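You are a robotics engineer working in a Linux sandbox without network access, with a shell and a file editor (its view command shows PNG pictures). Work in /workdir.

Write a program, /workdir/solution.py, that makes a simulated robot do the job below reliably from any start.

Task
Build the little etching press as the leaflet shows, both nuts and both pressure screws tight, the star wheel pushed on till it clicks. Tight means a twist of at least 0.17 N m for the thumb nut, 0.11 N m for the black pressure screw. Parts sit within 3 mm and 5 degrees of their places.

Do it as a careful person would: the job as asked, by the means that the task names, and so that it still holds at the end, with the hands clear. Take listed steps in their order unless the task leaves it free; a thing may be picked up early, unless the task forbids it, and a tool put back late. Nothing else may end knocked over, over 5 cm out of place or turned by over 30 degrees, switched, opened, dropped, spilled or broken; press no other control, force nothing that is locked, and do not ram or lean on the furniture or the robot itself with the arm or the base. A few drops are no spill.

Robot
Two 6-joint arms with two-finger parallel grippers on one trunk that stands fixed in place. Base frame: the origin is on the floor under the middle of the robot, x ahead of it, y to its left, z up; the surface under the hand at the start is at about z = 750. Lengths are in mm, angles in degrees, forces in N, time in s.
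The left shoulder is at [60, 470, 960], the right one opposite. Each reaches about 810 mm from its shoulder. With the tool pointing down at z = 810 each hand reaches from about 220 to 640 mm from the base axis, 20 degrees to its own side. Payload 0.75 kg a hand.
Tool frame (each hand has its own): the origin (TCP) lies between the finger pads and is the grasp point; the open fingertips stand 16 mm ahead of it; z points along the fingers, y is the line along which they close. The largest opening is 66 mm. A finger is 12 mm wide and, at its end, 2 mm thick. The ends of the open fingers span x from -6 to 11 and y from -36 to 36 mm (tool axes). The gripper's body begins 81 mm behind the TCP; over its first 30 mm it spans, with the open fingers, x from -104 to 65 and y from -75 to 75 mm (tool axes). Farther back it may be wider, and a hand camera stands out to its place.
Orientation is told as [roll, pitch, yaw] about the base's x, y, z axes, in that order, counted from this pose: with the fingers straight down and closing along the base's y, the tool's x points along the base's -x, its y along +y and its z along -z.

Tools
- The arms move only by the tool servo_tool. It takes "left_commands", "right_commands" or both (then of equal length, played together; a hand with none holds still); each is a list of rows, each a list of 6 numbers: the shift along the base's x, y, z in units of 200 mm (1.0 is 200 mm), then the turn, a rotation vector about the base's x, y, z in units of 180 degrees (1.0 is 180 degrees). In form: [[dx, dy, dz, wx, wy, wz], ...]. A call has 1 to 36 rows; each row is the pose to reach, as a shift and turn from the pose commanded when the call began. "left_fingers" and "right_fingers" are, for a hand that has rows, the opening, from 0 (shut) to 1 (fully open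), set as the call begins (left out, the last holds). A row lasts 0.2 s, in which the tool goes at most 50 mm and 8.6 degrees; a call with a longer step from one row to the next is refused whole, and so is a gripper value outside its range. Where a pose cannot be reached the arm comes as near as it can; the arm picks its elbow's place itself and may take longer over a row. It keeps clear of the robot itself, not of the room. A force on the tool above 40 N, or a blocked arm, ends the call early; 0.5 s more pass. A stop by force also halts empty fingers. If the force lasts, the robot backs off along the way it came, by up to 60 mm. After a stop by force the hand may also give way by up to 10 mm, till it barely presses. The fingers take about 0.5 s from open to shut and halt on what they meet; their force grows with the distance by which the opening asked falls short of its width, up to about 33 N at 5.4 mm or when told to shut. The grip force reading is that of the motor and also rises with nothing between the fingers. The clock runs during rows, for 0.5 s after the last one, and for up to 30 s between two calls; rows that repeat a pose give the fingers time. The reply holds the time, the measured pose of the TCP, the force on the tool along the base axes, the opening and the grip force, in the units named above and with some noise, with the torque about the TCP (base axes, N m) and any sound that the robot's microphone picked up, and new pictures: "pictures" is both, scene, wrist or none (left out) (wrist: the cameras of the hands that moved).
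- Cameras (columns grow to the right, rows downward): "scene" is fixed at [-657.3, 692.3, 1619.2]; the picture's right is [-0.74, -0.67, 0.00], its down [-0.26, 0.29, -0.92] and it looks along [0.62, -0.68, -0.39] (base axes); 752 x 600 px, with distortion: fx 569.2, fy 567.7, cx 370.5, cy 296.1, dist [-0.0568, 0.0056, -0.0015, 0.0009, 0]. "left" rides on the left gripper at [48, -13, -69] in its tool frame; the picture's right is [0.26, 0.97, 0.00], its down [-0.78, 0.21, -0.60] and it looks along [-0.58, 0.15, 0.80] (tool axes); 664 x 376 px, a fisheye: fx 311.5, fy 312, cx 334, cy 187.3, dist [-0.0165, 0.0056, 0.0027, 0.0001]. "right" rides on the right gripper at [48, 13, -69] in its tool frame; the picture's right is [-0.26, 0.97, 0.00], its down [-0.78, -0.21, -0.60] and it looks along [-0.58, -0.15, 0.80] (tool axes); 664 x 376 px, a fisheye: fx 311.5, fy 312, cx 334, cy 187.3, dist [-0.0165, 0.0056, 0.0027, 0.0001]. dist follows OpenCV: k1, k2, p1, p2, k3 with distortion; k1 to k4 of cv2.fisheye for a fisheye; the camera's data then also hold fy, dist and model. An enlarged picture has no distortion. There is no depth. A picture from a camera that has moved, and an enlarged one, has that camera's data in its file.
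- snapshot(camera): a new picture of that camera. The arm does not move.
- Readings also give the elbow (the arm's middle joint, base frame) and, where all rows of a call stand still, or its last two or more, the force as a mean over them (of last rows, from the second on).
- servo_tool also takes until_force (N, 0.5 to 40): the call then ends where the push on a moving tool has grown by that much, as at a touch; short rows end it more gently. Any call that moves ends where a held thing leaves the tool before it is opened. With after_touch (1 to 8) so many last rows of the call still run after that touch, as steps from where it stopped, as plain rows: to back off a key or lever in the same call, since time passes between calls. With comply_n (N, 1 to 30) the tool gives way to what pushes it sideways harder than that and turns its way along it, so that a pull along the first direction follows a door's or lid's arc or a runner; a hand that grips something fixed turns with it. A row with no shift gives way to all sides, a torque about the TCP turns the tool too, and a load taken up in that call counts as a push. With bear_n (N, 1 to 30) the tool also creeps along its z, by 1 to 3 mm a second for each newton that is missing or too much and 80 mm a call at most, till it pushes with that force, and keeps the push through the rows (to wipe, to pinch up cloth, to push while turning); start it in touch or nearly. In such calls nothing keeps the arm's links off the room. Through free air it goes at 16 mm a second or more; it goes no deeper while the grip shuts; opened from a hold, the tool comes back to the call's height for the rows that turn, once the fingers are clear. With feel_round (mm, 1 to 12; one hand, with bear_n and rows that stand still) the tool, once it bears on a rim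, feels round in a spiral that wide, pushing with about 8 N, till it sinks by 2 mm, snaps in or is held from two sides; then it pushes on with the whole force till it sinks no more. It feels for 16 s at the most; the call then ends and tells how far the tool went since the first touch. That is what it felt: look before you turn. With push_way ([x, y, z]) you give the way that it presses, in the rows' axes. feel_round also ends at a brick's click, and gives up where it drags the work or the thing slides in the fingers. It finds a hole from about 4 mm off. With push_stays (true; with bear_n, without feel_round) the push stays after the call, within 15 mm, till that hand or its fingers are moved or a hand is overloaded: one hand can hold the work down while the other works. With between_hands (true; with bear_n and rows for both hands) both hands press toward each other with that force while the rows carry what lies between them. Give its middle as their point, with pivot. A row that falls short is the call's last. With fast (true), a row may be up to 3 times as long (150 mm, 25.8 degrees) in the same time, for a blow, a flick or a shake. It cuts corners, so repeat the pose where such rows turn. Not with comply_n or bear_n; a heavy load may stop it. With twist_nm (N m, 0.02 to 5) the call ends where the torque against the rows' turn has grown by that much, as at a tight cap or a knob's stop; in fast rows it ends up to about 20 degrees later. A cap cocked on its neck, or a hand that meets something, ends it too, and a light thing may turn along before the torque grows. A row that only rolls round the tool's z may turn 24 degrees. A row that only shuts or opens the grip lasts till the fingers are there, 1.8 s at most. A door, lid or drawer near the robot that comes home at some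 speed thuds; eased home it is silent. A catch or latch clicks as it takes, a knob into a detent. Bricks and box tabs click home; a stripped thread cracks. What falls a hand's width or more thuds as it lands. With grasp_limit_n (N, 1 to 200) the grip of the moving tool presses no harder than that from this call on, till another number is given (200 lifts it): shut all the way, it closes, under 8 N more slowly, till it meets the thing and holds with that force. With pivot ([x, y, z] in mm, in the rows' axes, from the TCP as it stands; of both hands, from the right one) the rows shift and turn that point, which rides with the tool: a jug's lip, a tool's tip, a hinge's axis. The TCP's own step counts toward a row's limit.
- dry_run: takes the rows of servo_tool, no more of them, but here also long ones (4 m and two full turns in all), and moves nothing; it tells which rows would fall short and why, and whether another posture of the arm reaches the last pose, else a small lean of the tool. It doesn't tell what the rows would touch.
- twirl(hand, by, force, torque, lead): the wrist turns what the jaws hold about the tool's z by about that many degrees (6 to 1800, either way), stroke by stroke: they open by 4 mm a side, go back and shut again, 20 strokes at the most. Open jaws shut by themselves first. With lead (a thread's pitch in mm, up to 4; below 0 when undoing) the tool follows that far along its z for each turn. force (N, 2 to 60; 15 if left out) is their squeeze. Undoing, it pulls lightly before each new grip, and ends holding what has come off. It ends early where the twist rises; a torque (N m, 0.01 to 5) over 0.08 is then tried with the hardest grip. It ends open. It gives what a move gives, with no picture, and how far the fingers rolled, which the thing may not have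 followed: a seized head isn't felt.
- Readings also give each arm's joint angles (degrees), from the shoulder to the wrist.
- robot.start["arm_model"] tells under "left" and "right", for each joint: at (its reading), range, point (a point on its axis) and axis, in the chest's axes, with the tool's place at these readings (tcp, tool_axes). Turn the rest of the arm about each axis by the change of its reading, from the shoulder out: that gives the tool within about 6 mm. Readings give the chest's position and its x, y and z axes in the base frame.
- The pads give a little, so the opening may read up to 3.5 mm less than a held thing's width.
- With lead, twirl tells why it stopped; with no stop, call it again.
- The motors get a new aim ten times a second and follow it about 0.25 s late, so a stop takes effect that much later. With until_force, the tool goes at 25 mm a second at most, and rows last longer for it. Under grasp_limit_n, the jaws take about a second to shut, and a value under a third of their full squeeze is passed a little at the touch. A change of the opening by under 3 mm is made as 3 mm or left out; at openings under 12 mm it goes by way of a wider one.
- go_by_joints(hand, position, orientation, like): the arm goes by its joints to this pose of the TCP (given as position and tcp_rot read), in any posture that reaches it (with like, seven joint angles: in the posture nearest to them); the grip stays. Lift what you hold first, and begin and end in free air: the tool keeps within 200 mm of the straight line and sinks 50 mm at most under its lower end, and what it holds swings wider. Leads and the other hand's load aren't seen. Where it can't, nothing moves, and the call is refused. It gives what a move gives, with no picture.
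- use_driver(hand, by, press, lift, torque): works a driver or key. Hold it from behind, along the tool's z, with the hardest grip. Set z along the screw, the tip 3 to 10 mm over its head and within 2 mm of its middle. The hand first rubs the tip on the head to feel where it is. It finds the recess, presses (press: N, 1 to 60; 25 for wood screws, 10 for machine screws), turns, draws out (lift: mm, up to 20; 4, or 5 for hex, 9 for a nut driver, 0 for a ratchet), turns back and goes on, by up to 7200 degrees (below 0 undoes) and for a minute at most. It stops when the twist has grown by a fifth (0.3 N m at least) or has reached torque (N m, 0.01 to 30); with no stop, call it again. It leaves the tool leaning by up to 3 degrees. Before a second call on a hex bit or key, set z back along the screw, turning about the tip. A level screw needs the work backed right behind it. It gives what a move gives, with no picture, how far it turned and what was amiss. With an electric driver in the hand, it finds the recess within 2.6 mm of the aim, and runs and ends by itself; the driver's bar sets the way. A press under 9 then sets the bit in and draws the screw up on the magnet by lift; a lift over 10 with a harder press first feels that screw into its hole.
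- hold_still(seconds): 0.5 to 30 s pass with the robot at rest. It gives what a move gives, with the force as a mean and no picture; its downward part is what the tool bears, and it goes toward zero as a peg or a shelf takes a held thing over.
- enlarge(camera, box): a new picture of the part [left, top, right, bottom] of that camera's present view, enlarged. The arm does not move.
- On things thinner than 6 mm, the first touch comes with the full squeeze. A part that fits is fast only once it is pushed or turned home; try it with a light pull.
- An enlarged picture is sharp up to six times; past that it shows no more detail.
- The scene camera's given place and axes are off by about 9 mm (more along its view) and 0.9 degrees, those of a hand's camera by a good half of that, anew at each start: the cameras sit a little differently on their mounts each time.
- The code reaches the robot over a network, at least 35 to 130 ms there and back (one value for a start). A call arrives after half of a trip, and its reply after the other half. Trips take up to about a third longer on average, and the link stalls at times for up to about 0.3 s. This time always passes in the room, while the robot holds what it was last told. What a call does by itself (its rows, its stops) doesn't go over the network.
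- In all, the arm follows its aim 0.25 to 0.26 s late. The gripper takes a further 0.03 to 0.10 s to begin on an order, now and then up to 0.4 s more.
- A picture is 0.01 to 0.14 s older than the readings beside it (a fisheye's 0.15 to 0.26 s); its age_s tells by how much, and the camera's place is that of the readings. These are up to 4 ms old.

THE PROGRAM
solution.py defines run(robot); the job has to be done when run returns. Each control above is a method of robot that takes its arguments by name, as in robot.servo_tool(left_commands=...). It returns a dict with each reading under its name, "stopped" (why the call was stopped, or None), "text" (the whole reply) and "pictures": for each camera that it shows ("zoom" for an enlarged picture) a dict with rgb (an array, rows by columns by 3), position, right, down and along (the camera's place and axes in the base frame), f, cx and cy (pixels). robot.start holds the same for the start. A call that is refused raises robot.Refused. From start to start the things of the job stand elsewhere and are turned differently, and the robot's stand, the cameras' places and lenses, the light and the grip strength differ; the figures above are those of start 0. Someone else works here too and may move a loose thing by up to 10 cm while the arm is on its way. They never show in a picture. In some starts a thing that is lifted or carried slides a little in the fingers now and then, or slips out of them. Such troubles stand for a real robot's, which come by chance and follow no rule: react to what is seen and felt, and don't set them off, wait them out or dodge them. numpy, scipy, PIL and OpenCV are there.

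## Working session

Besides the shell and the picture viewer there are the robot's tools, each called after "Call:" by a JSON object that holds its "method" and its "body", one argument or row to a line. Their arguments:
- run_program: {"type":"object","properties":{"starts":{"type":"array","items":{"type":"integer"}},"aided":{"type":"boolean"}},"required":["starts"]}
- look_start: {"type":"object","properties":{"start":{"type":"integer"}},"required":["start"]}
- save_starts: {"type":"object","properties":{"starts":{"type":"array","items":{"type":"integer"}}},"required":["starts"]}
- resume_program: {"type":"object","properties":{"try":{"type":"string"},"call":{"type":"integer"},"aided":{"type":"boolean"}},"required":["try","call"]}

Start 0 reads:
t: 0.0
left_position: [280.2, 72.2, 1053.5]
left_tcp_rot: [1.0, 0.6, -0.3]
left_wrist_force: [0.6, -0.1, 0.3]
left_wrist_torque: [0.03, 0.0, 0.02]
left_grip_width: 65.9
left_grasp_force: 0.0
left_joint angles: [61.0, 20.5, 0.0, 63.2, 0.0, 97.5, 60.7]
left_elbow: [138.0, 328.9, 1220.0]
right_position: [340.7, -242.5, 1073.1]
right_tcp_rot: [-0.7, 0.8, 0.2]
right_wrist_force: [-0.5, -0.3, -0.2]
right_wrist_torque: [0.0, 0.0, 0.0]
right_grip_width: 65.9
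right_grasp_force: 0.0
right_joint angles: [39.1, 1.1, 0.0, 86.1, 0.0, 93.8, 38.8]
right_elbow: [111.1, -429.1, 1259.1]
chest position: [0.2, 0.0, 959.9]
chest axes: [[1.0, -0.0004, 0.0], [0.0004, 1.0, 0.0], [0.0, 0.0, 1.0]]
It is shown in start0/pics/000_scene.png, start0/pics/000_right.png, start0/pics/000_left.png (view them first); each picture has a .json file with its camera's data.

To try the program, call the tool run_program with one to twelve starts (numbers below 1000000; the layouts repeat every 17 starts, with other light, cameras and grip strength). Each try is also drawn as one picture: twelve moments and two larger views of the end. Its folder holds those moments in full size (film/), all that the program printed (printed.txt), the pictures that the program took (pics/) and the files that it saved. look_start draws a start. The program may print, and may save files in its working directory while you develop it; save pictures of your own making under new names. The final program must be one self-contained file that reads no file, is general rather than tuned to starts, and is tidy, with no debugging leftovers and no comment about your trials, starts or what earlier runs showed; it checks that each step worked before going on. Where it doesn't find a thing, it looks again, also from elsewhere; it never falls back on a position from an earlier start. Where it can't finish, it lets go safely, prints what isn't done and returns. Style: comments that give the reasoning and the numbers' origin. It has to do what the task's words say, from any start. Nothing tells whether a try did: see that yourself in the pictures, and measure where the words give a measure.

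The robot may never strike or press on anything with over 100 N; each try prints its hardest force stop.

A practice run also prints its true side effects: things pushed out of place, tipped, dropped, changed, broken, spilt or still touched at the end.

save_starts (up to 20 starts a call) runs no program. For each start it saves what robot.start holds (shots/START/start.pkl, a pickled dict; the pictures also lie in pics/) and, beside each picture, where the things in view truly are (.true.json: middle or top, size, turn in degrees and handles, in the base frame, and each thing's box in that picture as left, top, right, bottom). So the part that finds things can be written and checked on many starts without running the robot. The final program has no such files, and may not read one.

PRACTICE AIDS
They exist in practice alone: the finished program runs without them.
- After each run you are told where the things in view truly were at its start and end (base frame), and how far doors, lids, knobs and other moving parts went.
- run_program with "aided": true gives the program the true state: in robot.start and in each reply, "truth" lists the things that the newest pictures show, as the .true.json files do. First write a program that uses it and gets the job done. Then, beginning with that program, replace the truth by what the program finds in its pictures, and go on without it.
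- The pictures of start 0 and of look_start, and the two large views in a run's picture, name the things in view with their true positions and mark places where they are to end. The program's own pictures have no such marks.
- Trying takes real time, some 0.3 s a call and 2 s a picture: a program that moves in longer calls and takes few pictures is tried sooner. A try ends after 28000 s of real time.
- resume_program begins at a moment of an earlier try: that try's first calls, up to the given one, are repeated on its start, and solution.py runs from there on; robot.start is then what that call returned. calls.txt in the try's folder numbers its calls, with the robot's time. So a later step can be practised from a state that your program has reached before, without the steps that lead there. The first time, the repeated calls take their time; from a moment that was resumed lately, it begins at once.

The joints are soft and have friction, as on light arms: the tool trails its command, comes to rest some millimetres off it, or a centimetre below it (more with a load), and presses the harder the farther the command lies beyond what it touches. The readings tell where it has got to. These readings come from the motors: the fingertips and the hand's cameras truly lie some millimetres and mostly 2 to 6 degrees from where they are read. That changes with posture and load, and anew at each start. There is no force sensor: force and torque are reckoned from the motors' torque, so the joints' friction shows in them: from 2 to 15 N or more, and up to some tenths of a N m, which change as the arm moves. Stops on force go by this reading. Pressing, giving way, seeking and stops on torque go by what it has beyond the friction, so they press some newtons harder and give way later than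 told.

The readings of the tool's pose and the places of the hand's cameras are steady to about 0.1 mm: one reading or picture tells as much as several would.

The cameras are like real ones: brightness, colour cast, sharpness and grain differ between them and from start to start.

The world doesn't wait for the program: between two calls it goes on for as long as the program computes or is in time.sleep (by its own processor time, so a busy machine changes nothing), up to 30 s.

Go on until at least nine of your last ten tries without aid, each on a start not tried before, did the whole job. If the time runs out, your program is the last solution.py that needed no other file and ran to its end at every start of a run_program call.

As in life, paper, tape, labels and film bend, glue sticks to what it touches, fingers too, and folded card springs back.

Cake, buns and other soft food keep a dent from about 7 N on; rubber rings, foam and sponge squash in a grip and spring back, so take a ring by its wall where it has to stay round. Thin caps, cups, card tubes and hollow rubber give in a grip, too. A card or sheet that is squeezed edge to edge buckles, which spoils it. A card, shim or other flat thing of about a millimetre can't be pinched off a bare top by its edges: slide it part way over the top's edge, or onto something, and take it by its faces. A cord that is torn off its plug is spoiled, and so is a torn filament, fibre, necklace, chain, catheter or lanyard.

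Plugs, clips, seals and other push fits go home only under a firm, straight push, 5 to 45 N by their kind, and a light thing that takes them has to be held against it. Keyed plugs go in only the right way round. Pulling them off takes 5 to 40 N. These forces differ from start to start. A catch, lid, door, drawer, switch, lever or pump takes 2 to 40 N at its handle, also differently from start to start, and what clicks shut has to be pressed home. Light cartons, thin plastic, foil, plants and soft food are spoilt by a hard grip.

```bash
cd /workdir; ls -laR . | head -50; cat start0/pics/*.json; nproc; free -g; python3 -c "import cv2, scipy, numpy, sys; print(cv2.__version__, scipy.__version__, numpy.__version__, sys.version)"
```

```text
.:
total 16
drwxr-xr-x  4 agent agent 4096 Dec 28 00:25 .
drwxr-xr-x 22 root  root  4096 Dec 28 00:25 ..
drwxr-xr-x  2 agent agent 4096 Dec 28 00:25 pics
drwxr-xr-x  3 agent agent 4096 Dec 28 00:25 start0

./pics:
total 8
drwxr-xr-x 2 agent agent 4096 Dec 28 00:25 .
drwxr-xr-x 4 agent agent 4096 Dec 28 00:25 ..

./start0:
total 12
drwxr-xr-x 3 agent agent 4096 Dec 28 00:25 .
drwxr-xr-x 4 agent agent 4096 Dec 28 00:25 ..
drwxr-xr-x 2 agent agent 4096 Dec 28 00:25 pics

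./start0/pics:
total 1412
drwxr-xr-x 2 agent agent   4096 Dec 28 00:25 .
drwxr-xr-x 3 agent agent   4096 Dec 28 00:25 ..
-rw-r--r-- 1 agent agent    271 Jan  1  1970 000_left.json
-rw-r--r-- 1 agent agent 416468 Jan  1  1970 000_left.png
-rw-r--r-- 1 agent agent    274 Jan  1  1970 000_right.json
-rw-r--r-- 1 agent agent 378973 Jan  1  1970 000_right.png
-rw-r--r-- 1 agent agent    276 Jan  1  1970 000_scene.json
-rw-r--r-- 1 agent agent 623750 Jan  1  1970 000_scene.png
{"position": [232.7, 58.8, 1123.5], "right": [-0.2522, 0.9674, 0.0215], "down": [0.7825, 0.1907, 0.5927], "along": [0.5693, 0.1664, -0.8052], "f": 311.5, "cx": 334.0, "cy": 187.3, "fy": 312.0, "dist": [-0.0165, 0.0056, 0.0027, 0.0001], "model": "fisheye", "age_s": 0.173}{"position": [293.2, -228.5, 1142.7], "right": [0.2521, 0.9677, -0.0137], "down": [0.7847, -0.1961, 0.588], "along": [0.5663, -0.1589, -0.8087], "f": 311.5, "cx": 334.0, "cy": 187.3, "fy": 312.0, "dist": [-0.0165, 0.0056, 0.0027, 0.0001], "model": "fisheye", "age_s": 0.154}{"position": [-657.3, 692.3, 1619.2], "right": [-0.7387, -0.6741, 0.0], "down": [-0.2602, 0.2852, -0.9225], "along": [0.6218, -0.6814, -0.386], "f": 569.2, "cx": 370.5, "cy": 296.1, "fy": 567.7, "dist": [-0.0568, 0.0056, -0.0015, 0.0009, 0], "model": "radial", "age_s": 0.029}2
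               total        used        free      shared  buff/cache   available
Mem:               3           0           3           0           0           3
Swap:              0           0           0
4.12.0 1.16.1 2.3.5 3.13.15 (main, Aug  5 2026, 12:25:43) [GCC 15.3.0]
```

View /workdir/start0/pics/000_scene.png

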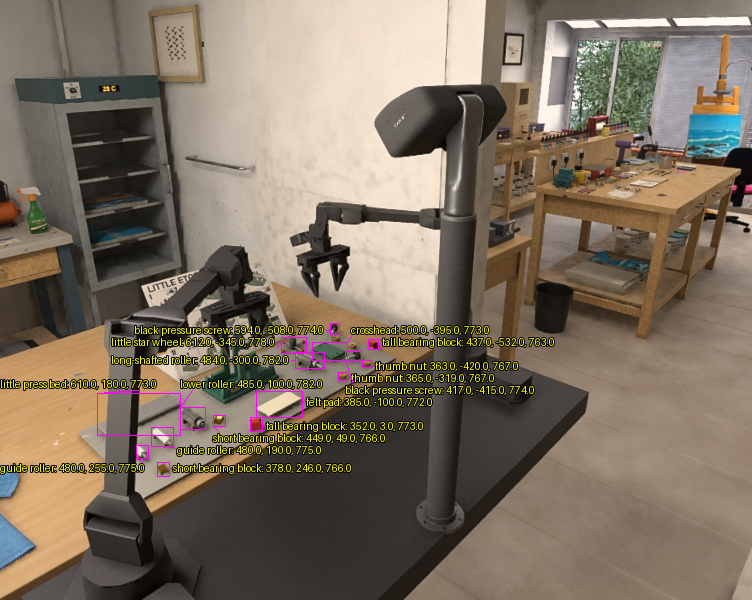

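View /workdir/start0/pics/000_right.png

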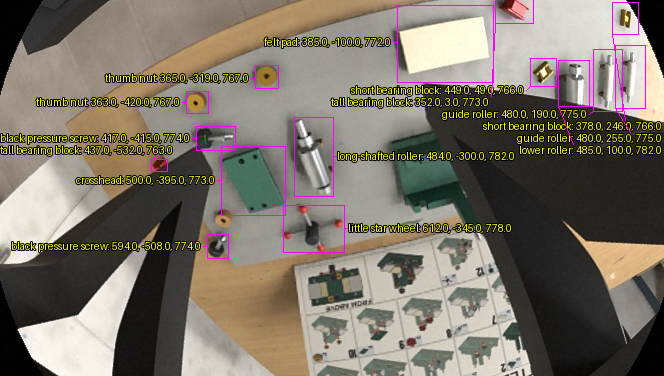

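View /workdir/start0/pics/000_left.png

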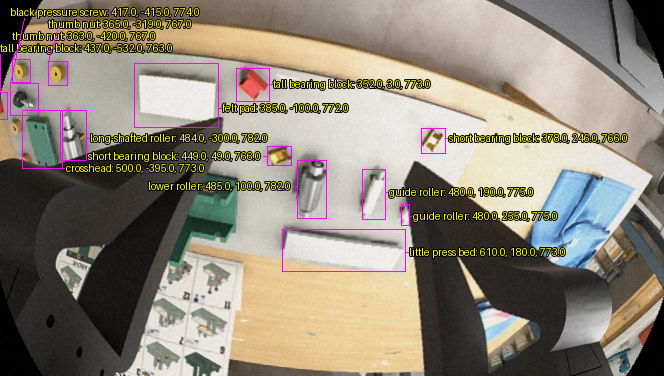

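Call:
{"method": "save_starts", "body": {
  "starts": [0,1,2,3,4,5,6,7,8,9,10,11,12,13,14,15,16]
}}

```text
shots/0: start.pkl, pics/000_scene.true.json, pics/000_right.true.json, pics/000_left.true.json
shots/1: start.pkl, pics/000_scene.true.json, pics/000_right.true.json, pics/000_left.true.json
shots/2: start.pkl, pics/000_scene.true.json, pics/000_right.true.json, pics/000_left.true.json
shots/3: start.pkl, pics/000_scene.true.json, pics/000_right.true.json, pics/000_left.true.json
shots/4: start.pkl, pics/000_scene.true.json, pics/000_right.true.json, pics/000_left.true.json
shots/5: start.pkl, pics/000_scene.true.json, pics/000_right.true.json, pics/000_left.true.json
shots/6: start.pkl, pics/000_scene.true.json, pics/000_right.true.json, pics/000_left.true.json
shots/7: start.pkl, pics/000_scene.true.json, pics/000_right.true.json, pics/000_left.true.json
shots/8: start.pkl, pics/000_scene.true.json, pics/000_right.true.json, pics/000_left.true.json
shots/9: start.pkl, pics/000_scene.true.json, pics/000_right.true.json, pics/000_left.true.json
shots/10: start.pkl, pics/000_scene.true.json, pics/000_right.true.json, pics/000_left.true.json
shots/11: start.pkl, pics/000_scene.true.json, pics/000_right.true.json, pics/000_left.true.json
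shots/12: start.pkl, pics/000_scene.true.json, pics/000_right.true.json, pics/000_left.true.json
shots/13: start.pkl, pics/000_scene.true.json, pics/000_right.true.json, pics/000_left.true.json
shots/14: start.pkl, pics/000_scene.true.json, pics/000_right.true.json, pics/000_left.true.json
shots/15: start.pkl, pics/000_scene.true.json, pics/000_right.true.json, pics/000_left.true.json
shots/16: start.pkl, pics/000_scene.true.json, pics/000_right.true.json, pics/000_left.true.json
```

```bash
cd /workdir; ls shots/0 shots/0/pics; python3 - <<'E'
import json,pickle
d=json.load(open('shots/0/pics/000_scene.true.json'))
print(type(d))
print(json.dumps(d)[:5000])
s=pickle.load(open('shots/0/start.pkl','rb'))
for k,v in s.items():
    if k=='pictures':
        for c,p in v.items(): print(c,{a:(b if a!='rgb' else b.shape) for a,b in p.items()})
    else: print(k,repr(v)[:2500])
E
```

```text
shots/0:
pics
start.pkl

shots/0/pics:
000_left.json
000_left.png
000_left.true.json
000_right.json
000_right.png
000_right.true.json
000_scene.json
000_scene.png
000_scene.true.json
<class 'dict'>
{"time_s": 0.0, "things": [{"name": "short bearing block", "centre": [449.0, 49.0, 766.0], "size": [28.0, 19.0, 12.0], "yaw": -59.0, "tilt": 0, "foot_top_z": [760.0, 772.0], "box": [213, 415, 225, 426]}, {"name": "tall bearing block", "centre": [352.0, 3.0, 773.0], "size": [28.0, 19.0, 26.0], "yaw": 55.0, "tilt": 0, "foot_top_z": [760.0, 786.0], "box": [250, 417, 262, 431]}, {"name": "guide roller", "centre": [480.0, 190.0, 775.0], "size": [16.0, 16.0, 90.0], "yaw": -90.0, "tilt": 90, "foot_top_z": [767.0, 783.0], "box": [151, 427, 173, 446]}, {"name": "short bearing block", "centre": [378.0, 246.0, 766.0], "size": [28.0, 19.0, 12.0], "yaw": 168.0, "tilt": 0, "foot_top_z": [760.0, 772.0], "box":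 [157, 462, 169, 476]}, {"name": "tall bearing block", "centre": [437.0, -532.0, 763.0], "size": [28.0, 19.0, 26.0], "yaw": 170.0, "tilt": 0, "foot_top_z": [750.0, 776.0], "box": [368, 339, 378, 349]}, {"name": "guide roller", "centre": [480.0, 255.0, 775.0], "size": [16.0, 16.0, 90.0], "yaw": -90.0, "tilt": 90, "foot_top_z": [767.0, 783.0], "box": [136, 445, 148, 458]}, {"name": "lower roller", "centre": [485.0, 100.0, 782.0], "size": [30.0, 30.0, 92.0], "yaw": -90.0, "tilt": 90, "foot_top_z": [767.0, 797.0], "box": [180, 407, 205, 429]}, {"name": "long-shafted roller", "centre": [484.0, -300.0, 782.0], "size": [30.0, 30.0, 113.0], "yaw": -90.0, "tilt": 90, "foot_top_z": [767.0, 797.0], "box": [295, 352, 324, 368]}, {"name": "little press bed", "centre": [610.0, 180.0, 773.0], "size": [200.0, 58.0, 8.0], "yaw": -90.0, "tilt": 0, "foot_top_z": [769.0, 777.0], "box": [97, 393, 180, 435]}, {"name": "felt pad", "centre": [385.0, -100.0, 772.0], "size": [110.0, 54.0, 5.0], "yaw": -90.0, "tilt": 0, "foot_top_z": [769.0, 774.0], "box": [256, 391, 302, 417]}, {"name": "crosshead", "centre": [500.0, -395.0, 773.0], "size": [58.0, 96.0, 8.0], "yaw": -90.0, "tilt": 0, "foot_top_z": [769.0, 777.0], "box": [312, 342, 347, 360]}, {"name": "thumb nut", "centre": [363.0, -420.0, 767.0], "size": [25.0, 25.0, 14.0], "yaw": 47.0, "tilt": 0, "foot_top_z": [760.0, 774.0], "box": [362, 360, 371, 367]}, {"name": "thumb nut", "centre": [365.0, -319.0, 767.0], "size": [25.0, 25.0, 14.0], "yaw": 104.0, "tilt": 0, "foot_top_z": [760.0, 774.0], "box": [338, 372, 347, 380]}, {"name": "black pressure screw", "centre": [417.0, -415.0, 774.0], "size": [28.0, 28.0, 49.0], "yaw": 58.0, "tilt": 90, "foot_top_z": [760.0, 788.0], "box": [345, 351, 361, 360]}, {"name": "black pressure screw", "centre": [594.0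, -508.0, 774.0], "size": [28.0, 28.0, 49.0], "yaw": 44.0, "tilt": 90, "foot_top_z": [760.0, 789.0], "box": [330, 323, 339, 334]}, {"name": "little star wheel", "centre": [612.0, -345.0, 778.0], "size": [99.0, 99.0, 36.0], "yaw": -90.0, "tilt": 0, "foot_top_z": [760.0, 796.0], "box": [281, 337, 306, 353]}]}
stopped None
text 't: 0.0\nleft_position: [280.2, 72.2, 1053.5]\nleft_tcp_rot: [1.0, 0.6, -0.3]\nleft_wrist_force: [0.6, -0.1, 0.3]\nleft_wrist_torque: [0.03, 0.0, 0.02]\nleft_grip_width: 65.9\nleft_grasp_force: 0.0\nleft_joint angles: [61.0, 20.5, 0.0, 63.2, 0.0, 97.5, 60.7]\nleft_elbow: [138.0, 328.9, 1220.0]\nright_position: [340.7, -242.5, 1073.1]\nright_tcp_rot: [-0.7, 0.8, 0.2]\nright_wrist_force: [-0.5, -0.3, -0.2]\nright_wrist_torque: [0.0, 0.0, 0.0]\nright_grip_width: 65.9\nright_grasp_force: 0.0\nright_joint angles: [39.1, 1.1, 0.0, 86.1, 0.0, 93.8, 38.8]\nright_elbow: [111.1, -429.1, 1259.1]\nchest position: [0.2, 0.0, 959.9]\nchest axes: [[1.0, -0.0004, 0.0], [0.0004, 1.0, 0.0], [0.0, 0.0, 1.0]]'
t 0.0
left_position [280.2, 72.2, 1053.5]
left_tcp_rot [1.0, 0.6, -0.3]
left_wrist_force [0.6, -0.1, 0.3]
left_wrist_torque [0.03, 0.0, 0.02]
left_grip_width 65.9
left_grasp_force 0.0
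left_joint angles [61.0, 20.5, 0.0, 63.2, 0.0, 97.5, 60.7]
left_elbow [138.0, 328.9, 1220.0]
right_position [340.7, -242.5, 1073.1]
right_tcp_rot [-0.7, 0.8, 0.2]
right_wrist_force [-0.5, -0.3, -0.2]
right_wrist_torque [0.0, 0.0, 0.0]
right_grip_width 65.9
right_grasp_force 0.0
right_joint angles [39.1, 1.1, 0.0, 86.1, 0.0, 93.8, 38.8]
right_elbow [111.1, -429.1, 1259.1]
chest position [0.2, 0.0, 959.9]
chest axes [[1.0, -0.0004, 0.0], [0.0004, 1.0, 0.0], [0.0, 0.0, 1.0]]
scene {'position': array([-657.3,  692.3, 1619.2]), 'right': array([-0.7387, -0.6741,  0.    ]), 'down': array([-0.2602,  0.2852, -0.9225]), 'along': array([ 0.6218, -0.6814, -0.386 ]), 'f': 569.2, 'cx': 370.5, 'cy': 296.1, 'fy': 567.7, 'dist': array([-0.0568,  0.0056, -0.0015,  0.0009,  0.    ]), 'model': 'radial', 'age_s': 0.029, 'rgb': (600, 752, 3)}
right {'position': array([ 293.2, -228.5, 1142.7]), 'right': array([ 0.2521,  0.9677, -0.0137]), 'down': array([ 0.7847, -0.1961,  0.588 ]), 'along': array([ 0.5663, -0.1589, -0.8087]), 'f': 311.5, 'cx': 334.0, 'cy': 187.3, 'fy': 312.0, 'dist': array([-0.0165,  0.0056,  0.0027,  0.0001]), 'model': 'fisheye', 'age_s': 0.154, 'rgb': (376, 664, 3)}
left {'position': array([ 232.7,   58.8, 1123.5]), 'right': array([-0.2522,  0.9674,  0.0215]), 'down': array([0.7825, 0.1907, 0.5927]), 'along': array([ 0.5693,  0.1664, -0.8052]), 'f': 311.5, 'cx': 334.0, 'cy': 187.3, 'fy': 312.0, 'dist': array([-0.0165,  0.0056,  0.0027,  0.0001]), 'model': 'fisheye', 'age_s': 0.173, 'rgb': (376, 664, 3)}
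arm_model {'left': {'at': [61.01, 20.48, 0.0, 63.21, 0.05, 97.53, 60.73], 'range': [[-175.0, 175.0], [-104.0, 70.0], [0.0, 0.0], [2.0, 178.0], [-175.0, 175.0], [-105.0, 126.0], [-175.0, 175.0]], 'point': [[60.0, 470.0, -48.0], [60.0, 470.0, 0.0], [60.0, 470.0, 0.0], [137.9, 329.4, 260.2], [234.2, 155.5, 282.2], [282.4, 68.5, 293.1], [281.3, 70.5, 188.4]], 'axis': [[0.0, 0.0, -1.0], [0.8747, 0.4846, 0.0], [0.0, 0.0, 0.0], [0.8747, 0.4846, 0.0], [-0.4817, 0.8694, -0.1098], [0.8748, 0.4845, -0.0008], [0.0111, -0.0183, 0.9998]], 'slides': [False, False, False, False, False, False, False], 'tcp': [280.3, 72.2, 93.4], 'tool_axes': [[-0.9999, 0.0042, 0.0103], [0.0044, 0.9998, 0.0183], [-0.0103, 0.0183, -0.9998]]}, 'right': {'at': [39.06, 1.15, 0.0, 86.14, 0.01, 93.79, 38.82], 'range': [[-175.0, 175.0], [-104.0, 70.0], [0.0, 0.0], [2.0, 178.0], [-175.0, 175.0], [-105.0, 126.0], [-175.0, 175.0]], 'point': [[60.0, -470.0, -48.1], [60.0, -470.0, 0.0], [60.0, -470.0, 0.0], [110.9, -428.7, 298.7], [266.0, -302.8, 308.2], [343.6, -239.8, 312.9], [342.0, -241.1, 208.2]], 'axis': [[0.0, 0.0, 1.0], [-0.6302, 0.7764, 0.0], [0.0, 0.0, 0.0], [-0.6302, 0.7764, 0.0], [0.7756, 0.6295, 0.0472], [-0.6302, 0.7764, 0.0001], [-0.0148, -0.0118, -0.9998]], 'slides': [False, False, False, False, False, False, False], 'tcp': [340.7, -242.2, 113.2], 'tool_axes': [[-0.9999, -0.0033, 0.014], [-0.0035, 0.9999, -0.0118], [-0.014, -0.0118, -0.9998]]}}
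```

```bash
cd /workdir; python3 - <<'E'
import json,pickle
for s in range(17):
    th={}
    L=[]
    for c in ('scene','left','right'):
        d=json.load(open(f'shots/{s}/pics/000_{c}.true.json'))
        for t in d['things']:
            k=(t['name'],tuple(t['centre']))
            if k not in th: th[k]=t
    st=pickle.load(open(f'shots/{s}/start.pkl','rb'))
    print(s,len(th),st['left_position'],st['right_position'],st['pictures']['scene']['position'], st['arm_model']['left']['point'][1],st['arm_model']['right']['point'][1],st['chest position'])
    if s<6:
      print('   ', '; '.join(f"{k[0].replace('bearing ','').replace('little ','').replace('black pressure ','')} {[int(x) for x in k[1]]} {int(t['yaw'])}/{t['tilt']}" for k,t in sorted(th.items())))
E
```

```text
0 16 [280.2, 72.2, 1053.5] [340.7, -242.5, 1073.1] [-657.3  692.3 1619.2] [60.0, 470.0, 0.0] [60.0, -470.0, 0.0] [0.2, 0.0, 959.9]
    screw [417, -415, 774] 58/90; screw [594, -508, 774] 44/90; crosshead [500, -395, 773] -90/0; felt pad [385, -100, 772] -90/0; guide roller [480, 190, 775] -90/90; guide roller [480, 255, 775] -90/90; press bed [610, 180, 773] -90/0; star wheel [612, -345, 778] -90/0; long-shafted roller [484, -300, 782] -90/90; lower roller [485, 100, 782] -90/90; short block [378, 246, 766] 168/0; short block [449, 49, 766] -59/0; tall block [352, 3, 773] 55/0; tall block [437, -532, 763] 170/0; thumb nut [363, -420, 767] 47/0; thumb nut [365, -319, 767] 104/0
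1 16 [376.1, 284.6, 1021.2] [342.4, -81.5, 1022.7] [-661.8  402.7 1549.9] [60.0, 470.0, 0.0] [60.0, -470.0, 0.0] [0.0, -0.1, 960.1]
    screw [383, -128, 774] -119/90; screw [670, -283, 774] 73/90; crosshead [500, -245, 773] -90/0; felt pad [385, 50, 772] -90/0; guide roller [480, 340, 775] -90/90; guide roller [480, 405, 775] -90/90; press bed [610, 330, 773] -90/0; star wheel [612, -195, 778] -90/0; long-shafted roller [485, -150, 782] -90/90; lower roller [485, 250, 782] -90/90; short block [370, 195, 766] -117/0; short block [549, 464, 766] -176/0; tall block [404, -283, 773] -76/0; tall block [418, -37, 773] -103/0; thumb nut [353, -42, 767] -89/0; thumb nut [442, 46, 767] 15/0
2 16 [350.3, 315.0, 1054.2] [349.4, -39.6, 985.6] [-373.5  803.3 2260.9] [60.0, 470.0, 0.0] [60.0, -470.0, 0.0] [-0.0, -0.1, 960.0]
    screw [334, -253, 774] 146/90; screw [503, -316, 774] -135/90; crosshead [400, -195, 773] -90/0; felt pad [285, 100, 772] -90/0; guide roller [380, 390, 775] -90/90; guide roller [380, 455, 775] -90/90; press bed [510, 380, 773] -90/0; star wheel [583, -173, 771] 0/7; long-shafted roller [384, -100, 782] -90/90; lower roller [385, 300, 782] -90/90; short block [294, 376, 766] 104/0; short block [323, 189, 766] -3/0; tall block [245, -200, 773] 62/0; tall block [265, 14, 773] 177/0; thumb nut [250, -266, 767] -4/0; thumb nut [294, -56, 767] 1/0
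3 16 [338.3, 102.9, 986.6] [384.2, -258.7, 1040.7] [-507.5 1118.2 1960.9] [60.0, 470.0, 0.0] [60.0, -470.0, 0.0] [-0.2, -0.1, 960.1]
    screw [414, -487, 775] 117/90; screw [536, -251, 775] -16/90; crosshead [400, -395, 773] -90/0; felt pad [285, -100, 772] -90/0; guide roller [380, 190, 775] -90/90; guide roller [380, 255, 775] -90/90; press bed [510, 180, 773] -90/0; star wheel [583, -411, 771] 7/10; long-shafted roller [385, -300, 782] -90/90; lower roller [385, 100, 782] -90/90; short block [303, 241, 766] 135/0; short block [386, 51, 766] -38/0; tall block [262, -461, 773] -70/0; tall block [402, -533, 763] -4/0; thumb nut [242, -226, 767] 60/0; thumb nut [291, -191, 767] -103/0
4 16 [348.8, 55.4, 1029.9] [412.7, -381.6, 1022.9] [-115.   -13.7 1504.6] [60.0, 470.0, 0.0] [60.0, -470.0, 0.0] [-0.1, -0.0, 959.9]
    screw [277, -574, 764] -144/90; screw [482, -561, 766] -158/95; crosshead [450, -445, 773] -90/0; felt pad [335, -150, 772] -90/0; guide roller [430, 140, 775] -90/90; guide roller [430, 205, 775] -90/90; press bed [560, 130, 773] -90/0; star wheel [562, -395, 778] -90/0; long-shafted roller [435, -350, 782] -90/90; lower roller [435, 50, 782] -90/90; short block [316, -9, 766] 178/0; short block [418, 288, 756] 82/0; tall block [307, -431, 773] 57/0; tall block [404, -174, 773] 118/0; thumb nut [306, -507, 767] -109/0; thumb nut [383, -278, 767] 75/0
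5 16 [372.5, 188.7, 1019.4] [341.2, -86.0, 986.8] [-106.6  570.9 2060.8] [60.0, 470.0, 0.0] [60.0, -470.0, 0.0] [0.0, 0.2, 959.9]
    screw [575, -150, 774] -91/90; screw [625, -423, 774] -124/90; crosshead [500, -295, 773] -90/0; felt pad [385, 0, 772] -90/0; guide roller [480, 290, 775] -90/90; guide roller [480, 355, 775] -90/90; press bed [610, 280, 773] -90/0; star wheel [632, -332, 778] -178/0; long-shafted roller [484, -200, 782] -90/90; lower roller [485, 200, 782] -90/90; short block [343, 143, 766] -9/0; short block [371, 341, 766] -78/0; tall block [365, -444, 759] 39/90; tall block [469, -155, 773] 23/0; thumb nut [441, -110, 767] 156/0; thumb nut [458, -397, 767] 167/0
6 16 [268.3, 109.1, 1075.0] [316.0, -158.4, 1072.3] [-123.6  -15.8 1491.9] [60.0, 470.0, 0.0] [60.0, -470.0, 0.0] [-0.1, 0.0, 959.8]
7 16 [372.8, 187.3, 1018.1] [313.8, -162.4, 1063.0] [-1394.    688.1  1961.5] [60.0, 470.0, 0.0] [60.0, -470.0, 0.0] [-0.0, 0.1, 959.8]
8 16 [374.4, 343.6, 1062.3] [351.1, -5.9, 984.9] [-1342.8  1472.8  2260. ] [60.0, 470.0, 0.0] [60.0, -470.0, 0.0] [-0.2, 0.2, 959.9]
9 16 [320.3, 269.8, 1094.9] [349.9, -28.8, 985.2] [-122.4    4.2 1491.6] [60.0, 470.0, 0.0] [60.0, -470.0, 0.0] [-0.0, -0.1, 960.0]
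10 16 [411.1, 293.8, 1059.3] [345.2, -67.0, 985.7] [-887.9 1040.7 2222.3] [60.0, 470.0, 0.0] [60.0, -470.0, 0.0] [0.1, 0.0, 960.0]
11 16 [333.1, 348.5, 1044.7] [286.4, 17.1, 1013.6] [-496.3  639.5 1734.7] [60.0, 470.0, 0.0] [60.0, -470.0, 0.0] [-0.0, -0.0, 959.9]
12 16 [386.8, 299.1, 1088.0] [350.8, -3.2, 984.6] [-1048.    660.   1777.6] [60.0, 470.0, 0.0] [60.0, -470.0, 0.0] [-0.0, -0.0, 960.0]
13 16 [298.5, 191.3, 1099.8] [277.3, -80.4, 1055.1] [-124.2    3.8 1489.4] [60.0, 470.0, 0.0] [60.0, -470.0, 0.0] [-0.1, 0.1, 960.0]
14 16 [346.3, 234.6, 1090.1] [278.5, -75.5, 1066.5] [-935.4  286.6 1819.2] [60.0, 470.0, 0.0] [60.0, -470.0, 0.0] [-0.0, 0.1, 960.1]
15 16 [317.4, 273.9, 1085.4] [286.6, -25.4, 1055.2] [-136.2   12.6 1477.4] [60.0, 470.0, 0.0] [60.0, -470.0, 0.0] [-0.0, -0.2, 959.9]
16 16 [375.4, 182.0, 987.6] [307.2, -176.2, 1072.5] [-357.8 1363.  1500.7] [60.0, 470.0, 0.0] [60.0, -470.0, 0.0] [-0.2, -0.1, 959.8]
```

```bash
cd /workdir; python3 - <<'E'
import json,pickle
for s in range(17):
    th={}
    for c in ('scene','left','right'):
        d=json.load(open(f'shots/{s}/pics/000_{c}.true.json'))
        for t in d['things']:
            k=(t['name'],tuple(t['centre']))
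            if k not in th: th[k]=t
    fp=[k[1] for k in th if k[0]=='felt pad'][0]
    ox,oy=fp[0]+100,fp[1]+100
    def rel(k): return [int(k[1][0]-ox),int(k[1][1]-oy),int(k[1][2])]
    out=[]
    for k,t in sorted(th.items()):
        n=k[0]
        if n in('black pressure screw','little star wheel','short bearing block','tall bearing block','thumb nut'):
            if s<6: continue
            out.append(f"{n.replace('bearing ','').replace('little ','').replace('black pressure ','').split()[0]}{rel(k)}{int(t['yaw'])}/{t['tilt']}".replace(' ',''))
    fixed=[(k[0][:8],rel(k),t['yaw']) for k,t in sorted(th.items()) if k[0] not in('black pressure screw','little star wheel','short bearing block','tall bearing block','thumb nut')]
    if s==0: print(fixed); f0=fixed
    else: print('  diff',[f for f,g in zip(fixed,f0) if max(abs(a-b) for a,b in zip(f[1],g[1]))>1 or f[2]!=g[2]])
    print(s,(ox,oy),' '.join(out))
E
cat > solution.py <<'E'
import numpy as np
def run(robot):
    print(robot.start['truth'] if 'truth' in robot.start else None)
    r=robot.servo_tool(right_commands=[[0.1*i/4,0.15*i/4,0,0,-0.1*i/4,0] for i in range(1,5)]+[[0.1,0.15,0,0,-0.1,0]]*2,pictures='both')
    print(r['text'])
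    print(r.keys())
    print(r['truth'])
    r=robot.enlarge(camera='right',box=[250,100,560,376])
    print(r['text']); print({k:v for k,v in r['pictures']['zoom'].items() if k!='rgb'},r['pictures']['zoom']['rgb'].shape)
E
```

```text
[('crosshea', [15, -395, 773], -90.0), ('felt pad', [-100, -100, 772], -90.0), ('guide ro', [-5, 190, 775], -90.0), ('guide ro', [-5, 255, 775], -90.0), ('little p', [125, 180, 773], -90.0), ('long-sha', [-1, -300, 782], -90.0), ('lower ro', [0, 100, 782], -90.0)]
0 (485.0, 0.0) 
  diff []
1 (485.0, 150.0) 
  diff []
2 (385.0, 200.0) 
  diff []
3 (385.0, 0.0) 
  diff []
4 (435.0, -50.0) 
  diff []
5 (485.0, 100.0) 
  diff []
6 (385.0, 0.0) screw[-4,-225,774]-99/90 screw[147,-493,774]-54/90 star[130,-271,778]87/0 short[-127,254,766]-108/0 short[7,25,766]6/0 tall[-141,-510,773]-144/0 tall[-87,-453,773]166/0 thumb[-76,-367,767]-70/0 thumb[-25,-174,767]144/0
  diff []
7 (385.0, 100.0) screw[-156,-579,764]84/90 screw[101,-449,774]-50/90 star[127,-345,778]-90/0 short[-34,-21,766]121/0 short[67,141,766]-20/0 tall[-57,-215,773]153/0 tall[28,-509,773]-33/0 thumb[-59,-465,767]139/0 thumb[137,-530,759]13/27
  diff []
8 (385.0, 200.0) screw[-99,-385,774]-176/90 screw[114,-457,774]-179/90 star[127,-345,778]-90/0 short[-101,251,766]25/0 short[20,46,766]46/0 tall[-128,-460,773]-129/0 tall[27,-458,773]-35/0 thumb[-139,-275,767]-72/0 thumb[-55,-197,767]143/0
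  diff []
9 (435.0, 250.0) screw[-120,-405,774]-71/90 screw[275,-462,760]-72/74 star[127,-345,778]-90/0 short[-21,27,766]147/0 short[33,292,766]-141/0 tall[-148,-18,772]-179/5 tall[-108,-218,773]-133/0 thumb[-106,-532,762]178/90 thumb[-50,-202,767]-178/0
  diff []
10 (435.0, 250.0) screw[-86,-213,774]141/90 screw[98,-329,774]-103/90 star[165,-491,778]175/0 short[-92,195,766]-84/0 short[-86,-9,766]136/0 tall[-146,-319,773]-107/0 tall[48,-538,759]-41/90 thumb[-90,-421,767]-115/0 thumb[-41,-494,767]-174/0
  diff []
11 (385.0, 250.0) screw[54,-542,764]-88/90 screw[100,-457,775]79/90 star[127,-345,778]-90/0 short[-111,246,766]4/0 short[-47,20,766]-14/0 tall[-131,-288,773]74/0 tall[-72,-239,773]149/0 thumb[-73,-539,757]78/0 thumb[13,-533,757]173/0
  diff []
12 (385.0, 200.0) screw[-112,-369,774]43/90 screw[99,-482,774]42/90 star[127,-345,778]-90/0 short[-126,66,766]-32/0 short[43,303,766]-149/0 tall[-90,-217,773]-90/0 tall[-2,-342,773]-178/0 thumb[-119,-476,767]-47/0 thumb[-57,-467,767]27/0
  diff []
13 (385.0, 200.0) screw[-84,-343,774]-69/90 screw[121,-443,774]0/90 star[127,-345,778]-90/0 short[-136,131,766]11/0 short[-29,-101,766]-47/0 tall[-60,-416,773]-71/0 tall[-30,-555,759]-164/90 thumb[-115,-439,767]82/0 thumb[-109,-530,759]136/26
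  diff []
14 (385.0, 150.0) screw[16,-644,764]-89/90 screw[163,-472,774]-115/90 star[195,-384,776]-92/15 short[-143,239,766]124/0 short[16,34,766]-138/0 tall[-43,-243,773]-32/0 tall[120,-530,763]-178/0 thumb[-69,-420,767]-114/0 thumb[-64,-510,767]102/0
  diff []
15 (385.0, 200.0) screw[-71,-463,774]-56/90 screw[104,-257,774]18/90 star[181,-459,778]-107/0 short[-119,184,766]-52/0 short[4,39,766]1/0 tall[-65,-511,773]104/0 tall[-22,-160,773]10/0 thumb[-140,-367,767]97/0 thumb[38,-464,767]-116/0
  diff []
16 (485.0, 100.0) screw[-140,-416,774]83/90 screw[91,-462,774]32/90 star[181,-435,778]89/0 short[-139,29,766]123/0 short[-124,251,766]-115/0 tall[-138,-515,772]87/6 tall[-57,-500,773]-147/0 thumb[-111,-372,767]-117/0 thumb[128,-530,759]102/25
```

Call:
{"method": "run_program", "body": {
  "starts": [0],
  "aided": true
}}

```text
start 0: the program ran to its end; ended at 2 s after 2 calls; force stops 0; side effects: none; picture: runs/002_start0/film.png
truly, at the start (base frame, mm): short bearing block middle [449.0, 49.0, 766.0], turned -59.0 degrees; tall bearing block middle [352.0, 3.0, 773.0], turned 55.0 degrees; guide roller middle [480.0, 190.0, 775.0], turned -90.0 degrees; short bearing block middle [378.0, 246.0, 766.0], turned 168.0 degrees; tall bearing block middle [437.0, -532.0, 763.0], turned 170.0 degrees; guide roller middle [480.0, 255.0, 775.0], turned -90.0 degrees; lower roller middle [485.0, 100.0, 782.0], turned -90.0 degrees; long-shafted roller middle [484.0, -300.0, 782.0], turned -90.0 degrees; little press bed middle [610.0, 180.0, 773.0], turned -90.0 degrees; felt pad middle [385.0, -100.0, 772.0], turned -90.0 degrees; crosshead middle [500.0, -395.0, 773.0], turned -90.0 degrees; thumb nut middle [363.0, -420.0, 767.0],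 turned 47.0 degrees; thumb nut middle [365.0, -319.0, 767.0], turned 104.0 degrees; black pressure screw middle [417.0, -415.0, 774.0], turned 58.0 degrees; black pressure screw middle [594.0, -508.0, 774.0], turned 44.0 degrees; little star wheel middle [612.0, -345.0, 778.0], turned -90.0 degrees
truly, at the end (base frame, mm): short bearing block middle [449.0, 49.0, 766.0], turned -59.0 degrees; tall bearing block middle [352.0, 3.0, 773.0], turned 55.0 degrees; guide roller middle [480.0, 190.0, 775.0], turned -90.0 degrees; short bearing block middle [378.0, 246.0, 766.0], turned 168.0 degrees; tall bearing block middle [437.0, -532.0, 763.0], turned 170.0 degrees; guide roller middle [480.0, 255.0, 775.0], turned -90.0 degrees; lower roller middle [485.0, 100.0, 782.0], turned -90.0 degrees; long-shafted roller middle [484.0, -300.0, 782.0], turned -90.0 degrees; little press bed middle [610.0, 180.0, 773.0], turned -90.0 degrees; felt pad middle [385.0, -100.0, 772.0], turned -90.0 degrees; crosshead middle [500.0, -395.0, 773.0], turned -90.0 degrees; thumb nut middle [363.0, -420.0, 767.0], turned 47.0 degrees; thumb nut middle [365.0, -319.0, 767.0], turned 104.0 degrees; black pressure screw middle [417.0, -415.0, 774.0], turned 58.0 degrees; black pressure screw middle [594.0, -508.0, 774.0], turned 44.0 degrees; little star wheel middle [612.0, -345.0, 778.0], turned -90.0 degrees
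 0, 'foot_top_z': [760.0, 772.0]}, {'name': 'tall bearing block', 'centre': [352.0, 3.0, 773.0], 'size': [28.0, 19.0, 26.0], 'yaw': 55.0, 'tilt': 0, 'foot_top_z': [760.0, 786.0]}, {'name': 'guide roller', 'centre': [480.0, 190.0, 775.0], 'size': [16.0, 16.0, 90.0], 'yaw': -90.0, 'tilt': 90, 'foot_top_z': [767.0, 783.0]}, {'name': 'short bearing block', 'centre': [378.0, 246.0, 766.0], 'size': [28.0, 19.0, 12.0], 'yaw': 168.0, 'tilt': 0, 'foot_top_z': [760.0, 772.0]}, {'name': 'tall bearing block', 'centre': [437.0, -532.0, 763.0], 'size': [28.0, 19.0, 26.0], 'yaw': 170.0, 'tilt': 0, 'foot_top_z': [750.0, 776.0]}, {'name': 'guide roller', 'centre': [480.0, 255.0, 775.0], 'size': [16.0, 16.0, 90.0], 'yaw': -90.0, 'tilt': 90, 'foot_top_z': [767.0, 783.0]}, {'name': 'lower roller', 'centre': [485.0, 100.0, 782.0], 'size': [30.0, 30.0, 92.0], 'yaw': -90.0, 'tilt': 90, 'foot_top_z': [767.0, 797.0]}, {'name': 'long-shafted roller', 'centre': [484.0, -300.0, 782.0], 'size': [30.0, 30.0, 113.0], 'yaw': -90.0, 'tilt': 90, 'foot_top_z': [767.0, 797.0]}, {'name': 'little press bed', 'centre': [610.0, 180.0, 773.0], 'size': [200.0, 58.0, 8.0], 'yaw': -90.0, 'tilt': 0, 'foot_top_z': [769.0, 777.0]}, {'name': 'felt pad', 'centre': [385.0, -100.0, 772.0], 'size': [110.0, 54.0, 5.0], 'yaw': -90.0, 'tilt': 0, 'foot_top_z': [769.0, 774.0]}, {'name': 'crosshead', 'centre': [500.0, -395.0, 773.0], 'size': [58.0, 96.0, 8.0], 'yaw': -90.0, 'tilt': 0, 'foot_top_z': [769.0, 777.0]}, {'name': 'thumb nut', 'centre': [363.0, -420.0, 767.0], 'size': [25.0, 25.0, 14.0], 'yaw': 47.0, 'tilt': 0, 'foot_top_z': [760.0, 774.0]}, {'name': 'thumb nut', 'centre': [365.0, -319.0, 767.0], 'size': [25.0, 25.0, 14.0], 'yaw': 104.0, 'tilt': 0, 'foot_top_z': [760.0, 774.0]}, {'name': 'black pressure screw', 'centre':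 [417.0, -415.0, 774.0], 'size': [28.0, 28.0, 49.0], 'yaw': 58.0, 'tilt': 90, 'foot_top_z': [760.0, 788.0]}, {'name': 'black pressure screw', 'centre': [594.0, -508.0, 774.0], 'size': [28.0, 28.0, 49.0], 'yaw': 44.0, 'tilt': 90, 'foot_top_z': [760.0, 789.0]}, {'name': 'little star wheel', 'centre': [612.0, -345.0, 778.0], 'size': [99.0, 99.0, 36.0], 'yaw': -90.0, 'tilt': 0, 'foot_top_z': [760.0, 796.0]}]
1.52 times; it has an f, cx and cy of its own
{'position': array([ 295.8, -197.6, 1122.5]), 'right': array([0.2395, 0.9692, 0.0581]), 'down': array([ 0.571, -0.189,  0.799]), 'along': array([ 0.7853, -0.1581, -0.5987]), 'f': 474.6, 'cx': 151.7, 'cy': 203.4, 'age_s': 0.158} (664, 664, 3)
```

```bash
cd /workdir; ls -R runs/002_start0; cat runs/002_start0/calls.txt; head -c 1500 runs/002_start0/printed.txt | tail -c 300; grep -n -A18 '^t:' runs/002_start0/printed.txt | cut -c1-400 | head -24
```

```text
runs/002_start0:
calls.txt
film
film.png
pics
printed.txt
solution.py

runs/002_start0/film:
00_0s.png
01_0s.png
02_0s.png
03_2s.png
04_2s.png
05_2s.png
06_2s.png
07_2s.png
08_2s.png
09_2s.png
10_2s.png
11_2s.png

runs/002_start0/pics:
000_left.json
000_left.png
000_right.json
000_right.png
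000_scene.json
000_scene.png
001_right.json
001_right.png
001_scene.json
001_scene.png
002_zoom.json
002_zoom.png
1 1.8 s servo_tool
2 1.9 s enlarge
, 'centre': [610.0, 180.0, 773.0], 'size': [200.0, 58.0, 8.0], 'yaw': -90.0, 'tilt': 0, 'foot_top_z': [769.0, 777.0]}, {'name': 'felt pad', 'centre': [385.0, -100.0, 772.0], 'size': [110.0, 54.0, 5.0], 'yaw': -90.0, 'tilt': 0, 'foot_top_z': [769.0, 774.0]}, {'name': 'crosshead', 'centre': [500.0, -32:t: 1.8
3-left_position: [280.4, 71.9, 1053.5]
4-left_tcp_rot: [0.9, 0.5, -0.2]
5-left_wrist_force: [0.6, -2.7, 1.0]
6-left_mean force: [1.19, -2.4, 1.5]
7-left_wrist_torque: [0.03, 0.01, 0.01]
8-left_grip_width: 65.9
9-left_grasp_force: 0.0
10-left_joint angles: [61.0, 20.5, 0.0, 63.2, 0.1, 97.4, 60.7]
11-left_elbow: [138.0, 328.9, 1220.0]
12-right_position: [362.5, -211.4, 1070.1]
13-right_tcp_rot: [-1.1, -16.8, 0.6]
14-right_wrist_force: [4.0, 3.4, 2.2]
15-right_mean force: [4.45, 3.89, 2.15]
16-right_wrist_torque: [-0.08, 0.13, 0.05]
17-right_grip_width: 65.9
18-right_grasp_force: 0.1
19-right_joint angles: [46.9, -0.2, 0.0, 90.0, -13.0, 79.5, 47.6]
20-right_elbow: [99.9, -427.0, 1259.9]
```

View /workdir/runs/002_start0/film.png

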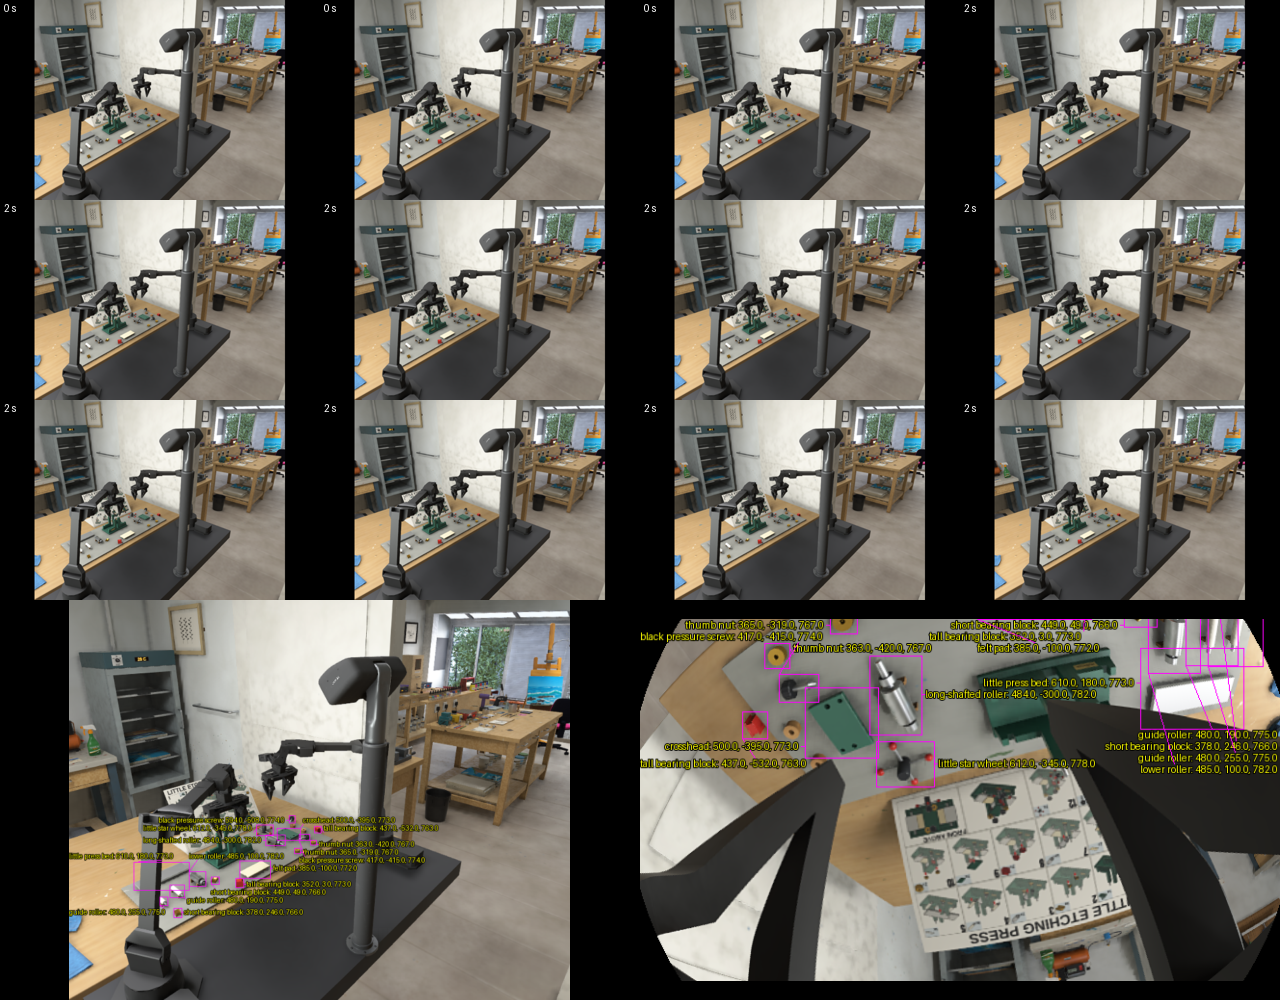

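```bash
cd /workdir; cat > solution.py <<'E'
import numpy as np, cv2
from scipy.spatial.transform import Rotation as Ro
R0=np.diag([-1.,1,-1])
def rot(rpy): return Ro.from_euler('xyz',rpy,degrees=True).as_matrix()@R0
def move(robot,last,h,p,rpy,**k):
    p0=np.array(last[h+'_position']);Ra=rot(last[h+'_tcp_rot'])
    d=np.array(p)-p0; w=Ro.from_matrix(rot(rpy)@Ra.T).as_rotvec(degrees=True)
    n=int(max(np.linalg.norm(d)/30,np.linalg.norm(w)/7))+1
    rows=[list(d*i/n/200)+list(w*i/n/180) for i in range(1,n+1)]
    rows+=[rows[-1]]*2
    return robot.servo_tool(**{h+'_commands':rows},**k)
def run(robot):
    r=robot.start
    r=move(robot,r,'left',[300,250,1050],[0,0,0])
    for y in (-30,-130,-220):
      r=move(robot,r,'right',[540,y,1000],[0,-15,10],pictures='wrist')
      print(r['right_position'],r['right_tcp_rot'])
      for box in ([200,0,480,190],[200,170,480,376]):
        z=robot.enlarge(camera='right',box=box)
E
```

```text
(no output)
```

Call:
{"method": "run_program", "body": {
  "starts": [0]
}}

```text
start 0: the program ran to its end; ended at 9 s after 10 calls; force stops 0; side effects: none; picture: runs/003_start0/film.png
truly, at the start (base frame, mm): short bearing block middle [449.0, 49.0, 766.0], turned -59.0 degrees; tall bearing block middle [352.0, 3.0, 773.0], turned 55.0 degrees; guide roller middle [480.0, 190.0, 775.0], turned -90.0 degrees; short bearing block middle [378.0, 246.0, 766.0], turned 168.0 degrees; tall bearing block middle [437.0, -532.0, 763.0], turned 170.0 degrees; guide roller middle [480.0, 255.0, 775.0], turned -90.0 degrees; lower roller middle [485.0, 100.0, 782.0], turned -90.0 degrees; long-shafted roller middle [484.0, -300.0, 782.0], turned -90.0 degrees; little press bed middle [610.0, 180.0, 773.0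], turned -90.0 degrees; felt pad middle [385.0, -100.0, 772.0], turned -90.0 degrees; crosshead middle [500.0, -395.0, 773.0], turned -90.0 degrees; thumb nut middle [363.0, -420.0, 767.0], turned 47.0 degrees; thumb nut middle [365.0, -319.0, 767.0], turned 104.0 degrees; black pressure screw middle [417.0, -415.0, 774.0], turned 58.0 degrees; black pressure screw middle [594.0, -508.0, 774.0], turned 44.0 degrees; little star wheel middle [612.0, -345.0, 778.0], turned -90.0 degrees
truly, at the end (base frame, mm): short bearing block middle [449.0, 49.0, 766.0], turned -59.0 degrees; tall bearing block middle [352.0, 3.0, 773.0], turned 55.0 degrees; guide roller middle [480.0, 190.0, 775.0], turned -90.0 degrees; short bearing block middle [378.0, 246.0, 766.0], turned 168.0 degrees; tall bearing block middle [437.0, -532.0, 763.0], turned 170.0 degrees; guide roller middle [480.0, 255.0, 775.0], turned -90.0 degrees; lower roller middle [485.0, 100.0, 782.0], turned -90.0 degrees; long-shafted roller middle [484.0, -300.0, 782.0], turned -90.0 degrees; little press bed middle [610.0, 180.0, 773.0], turned -90.0 degrees; felt pad middle [385.0, -100.0, 772.0], turned -90.0 degrees; crosshead middle [500.0, -395.0, 773.0], turned -90.0 degrees; thumb nut middle [363.0, -420.0, 767.0], turned 47.0 degrees; thumb nut middle [365.0, -319.0, 767.0], turned 104.0 degrees; black pressure screw middle [417.0, -415.0, 774.0], turned 58.0 degrees; black pressure screw middle [594.0, -508.0, 774.0], turned 44.0 degrees; little star wheel middle [612.0, -345.0, 778.0], turned -90.0 degrees
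[494.5, -79.9, 1012.8] [0.3, -11.0, 7.4]
[540.0, -128.7, 984.4] [-0.6, -14.0, 10.4]
[540.0, -218.5, 1004.5] [0.4, -15.3, 10.0]
```

```bash
cd /workdir; ls runs/003_start0/pics | grep png; cat runs/003_start0/calls.txt; python3 - <<'E'
import cv2,glob,numpy as np
fs=sorted(glob.glob('runs/003_start0/pics/*right.png'))[1:]
cv2.imwrite('/tmp/a.png',np.vstack([cv2.imread(f)[::-1,::-1] for f in fs]))
E
```

```text
000_left.png
000_right.png
000_scene.png
002_right.png
003_zoom.png
004_zoom.png
005_right.png
007_zoom.png
008_zoom.png
009_right.png
010_zoom.png
011_zoom.png
1 2.2 s servo_tool
2 4.6 s servo_tool
3 4.7 s enlarge
4 4.8 s enlarge
5 6.5 s servo_tool
6 6.6 s enlarge
7 6.7 s enlarge
8 8.5 s servo_tool
9 8.6 s enlarge
10 8.7 s enlarge
```

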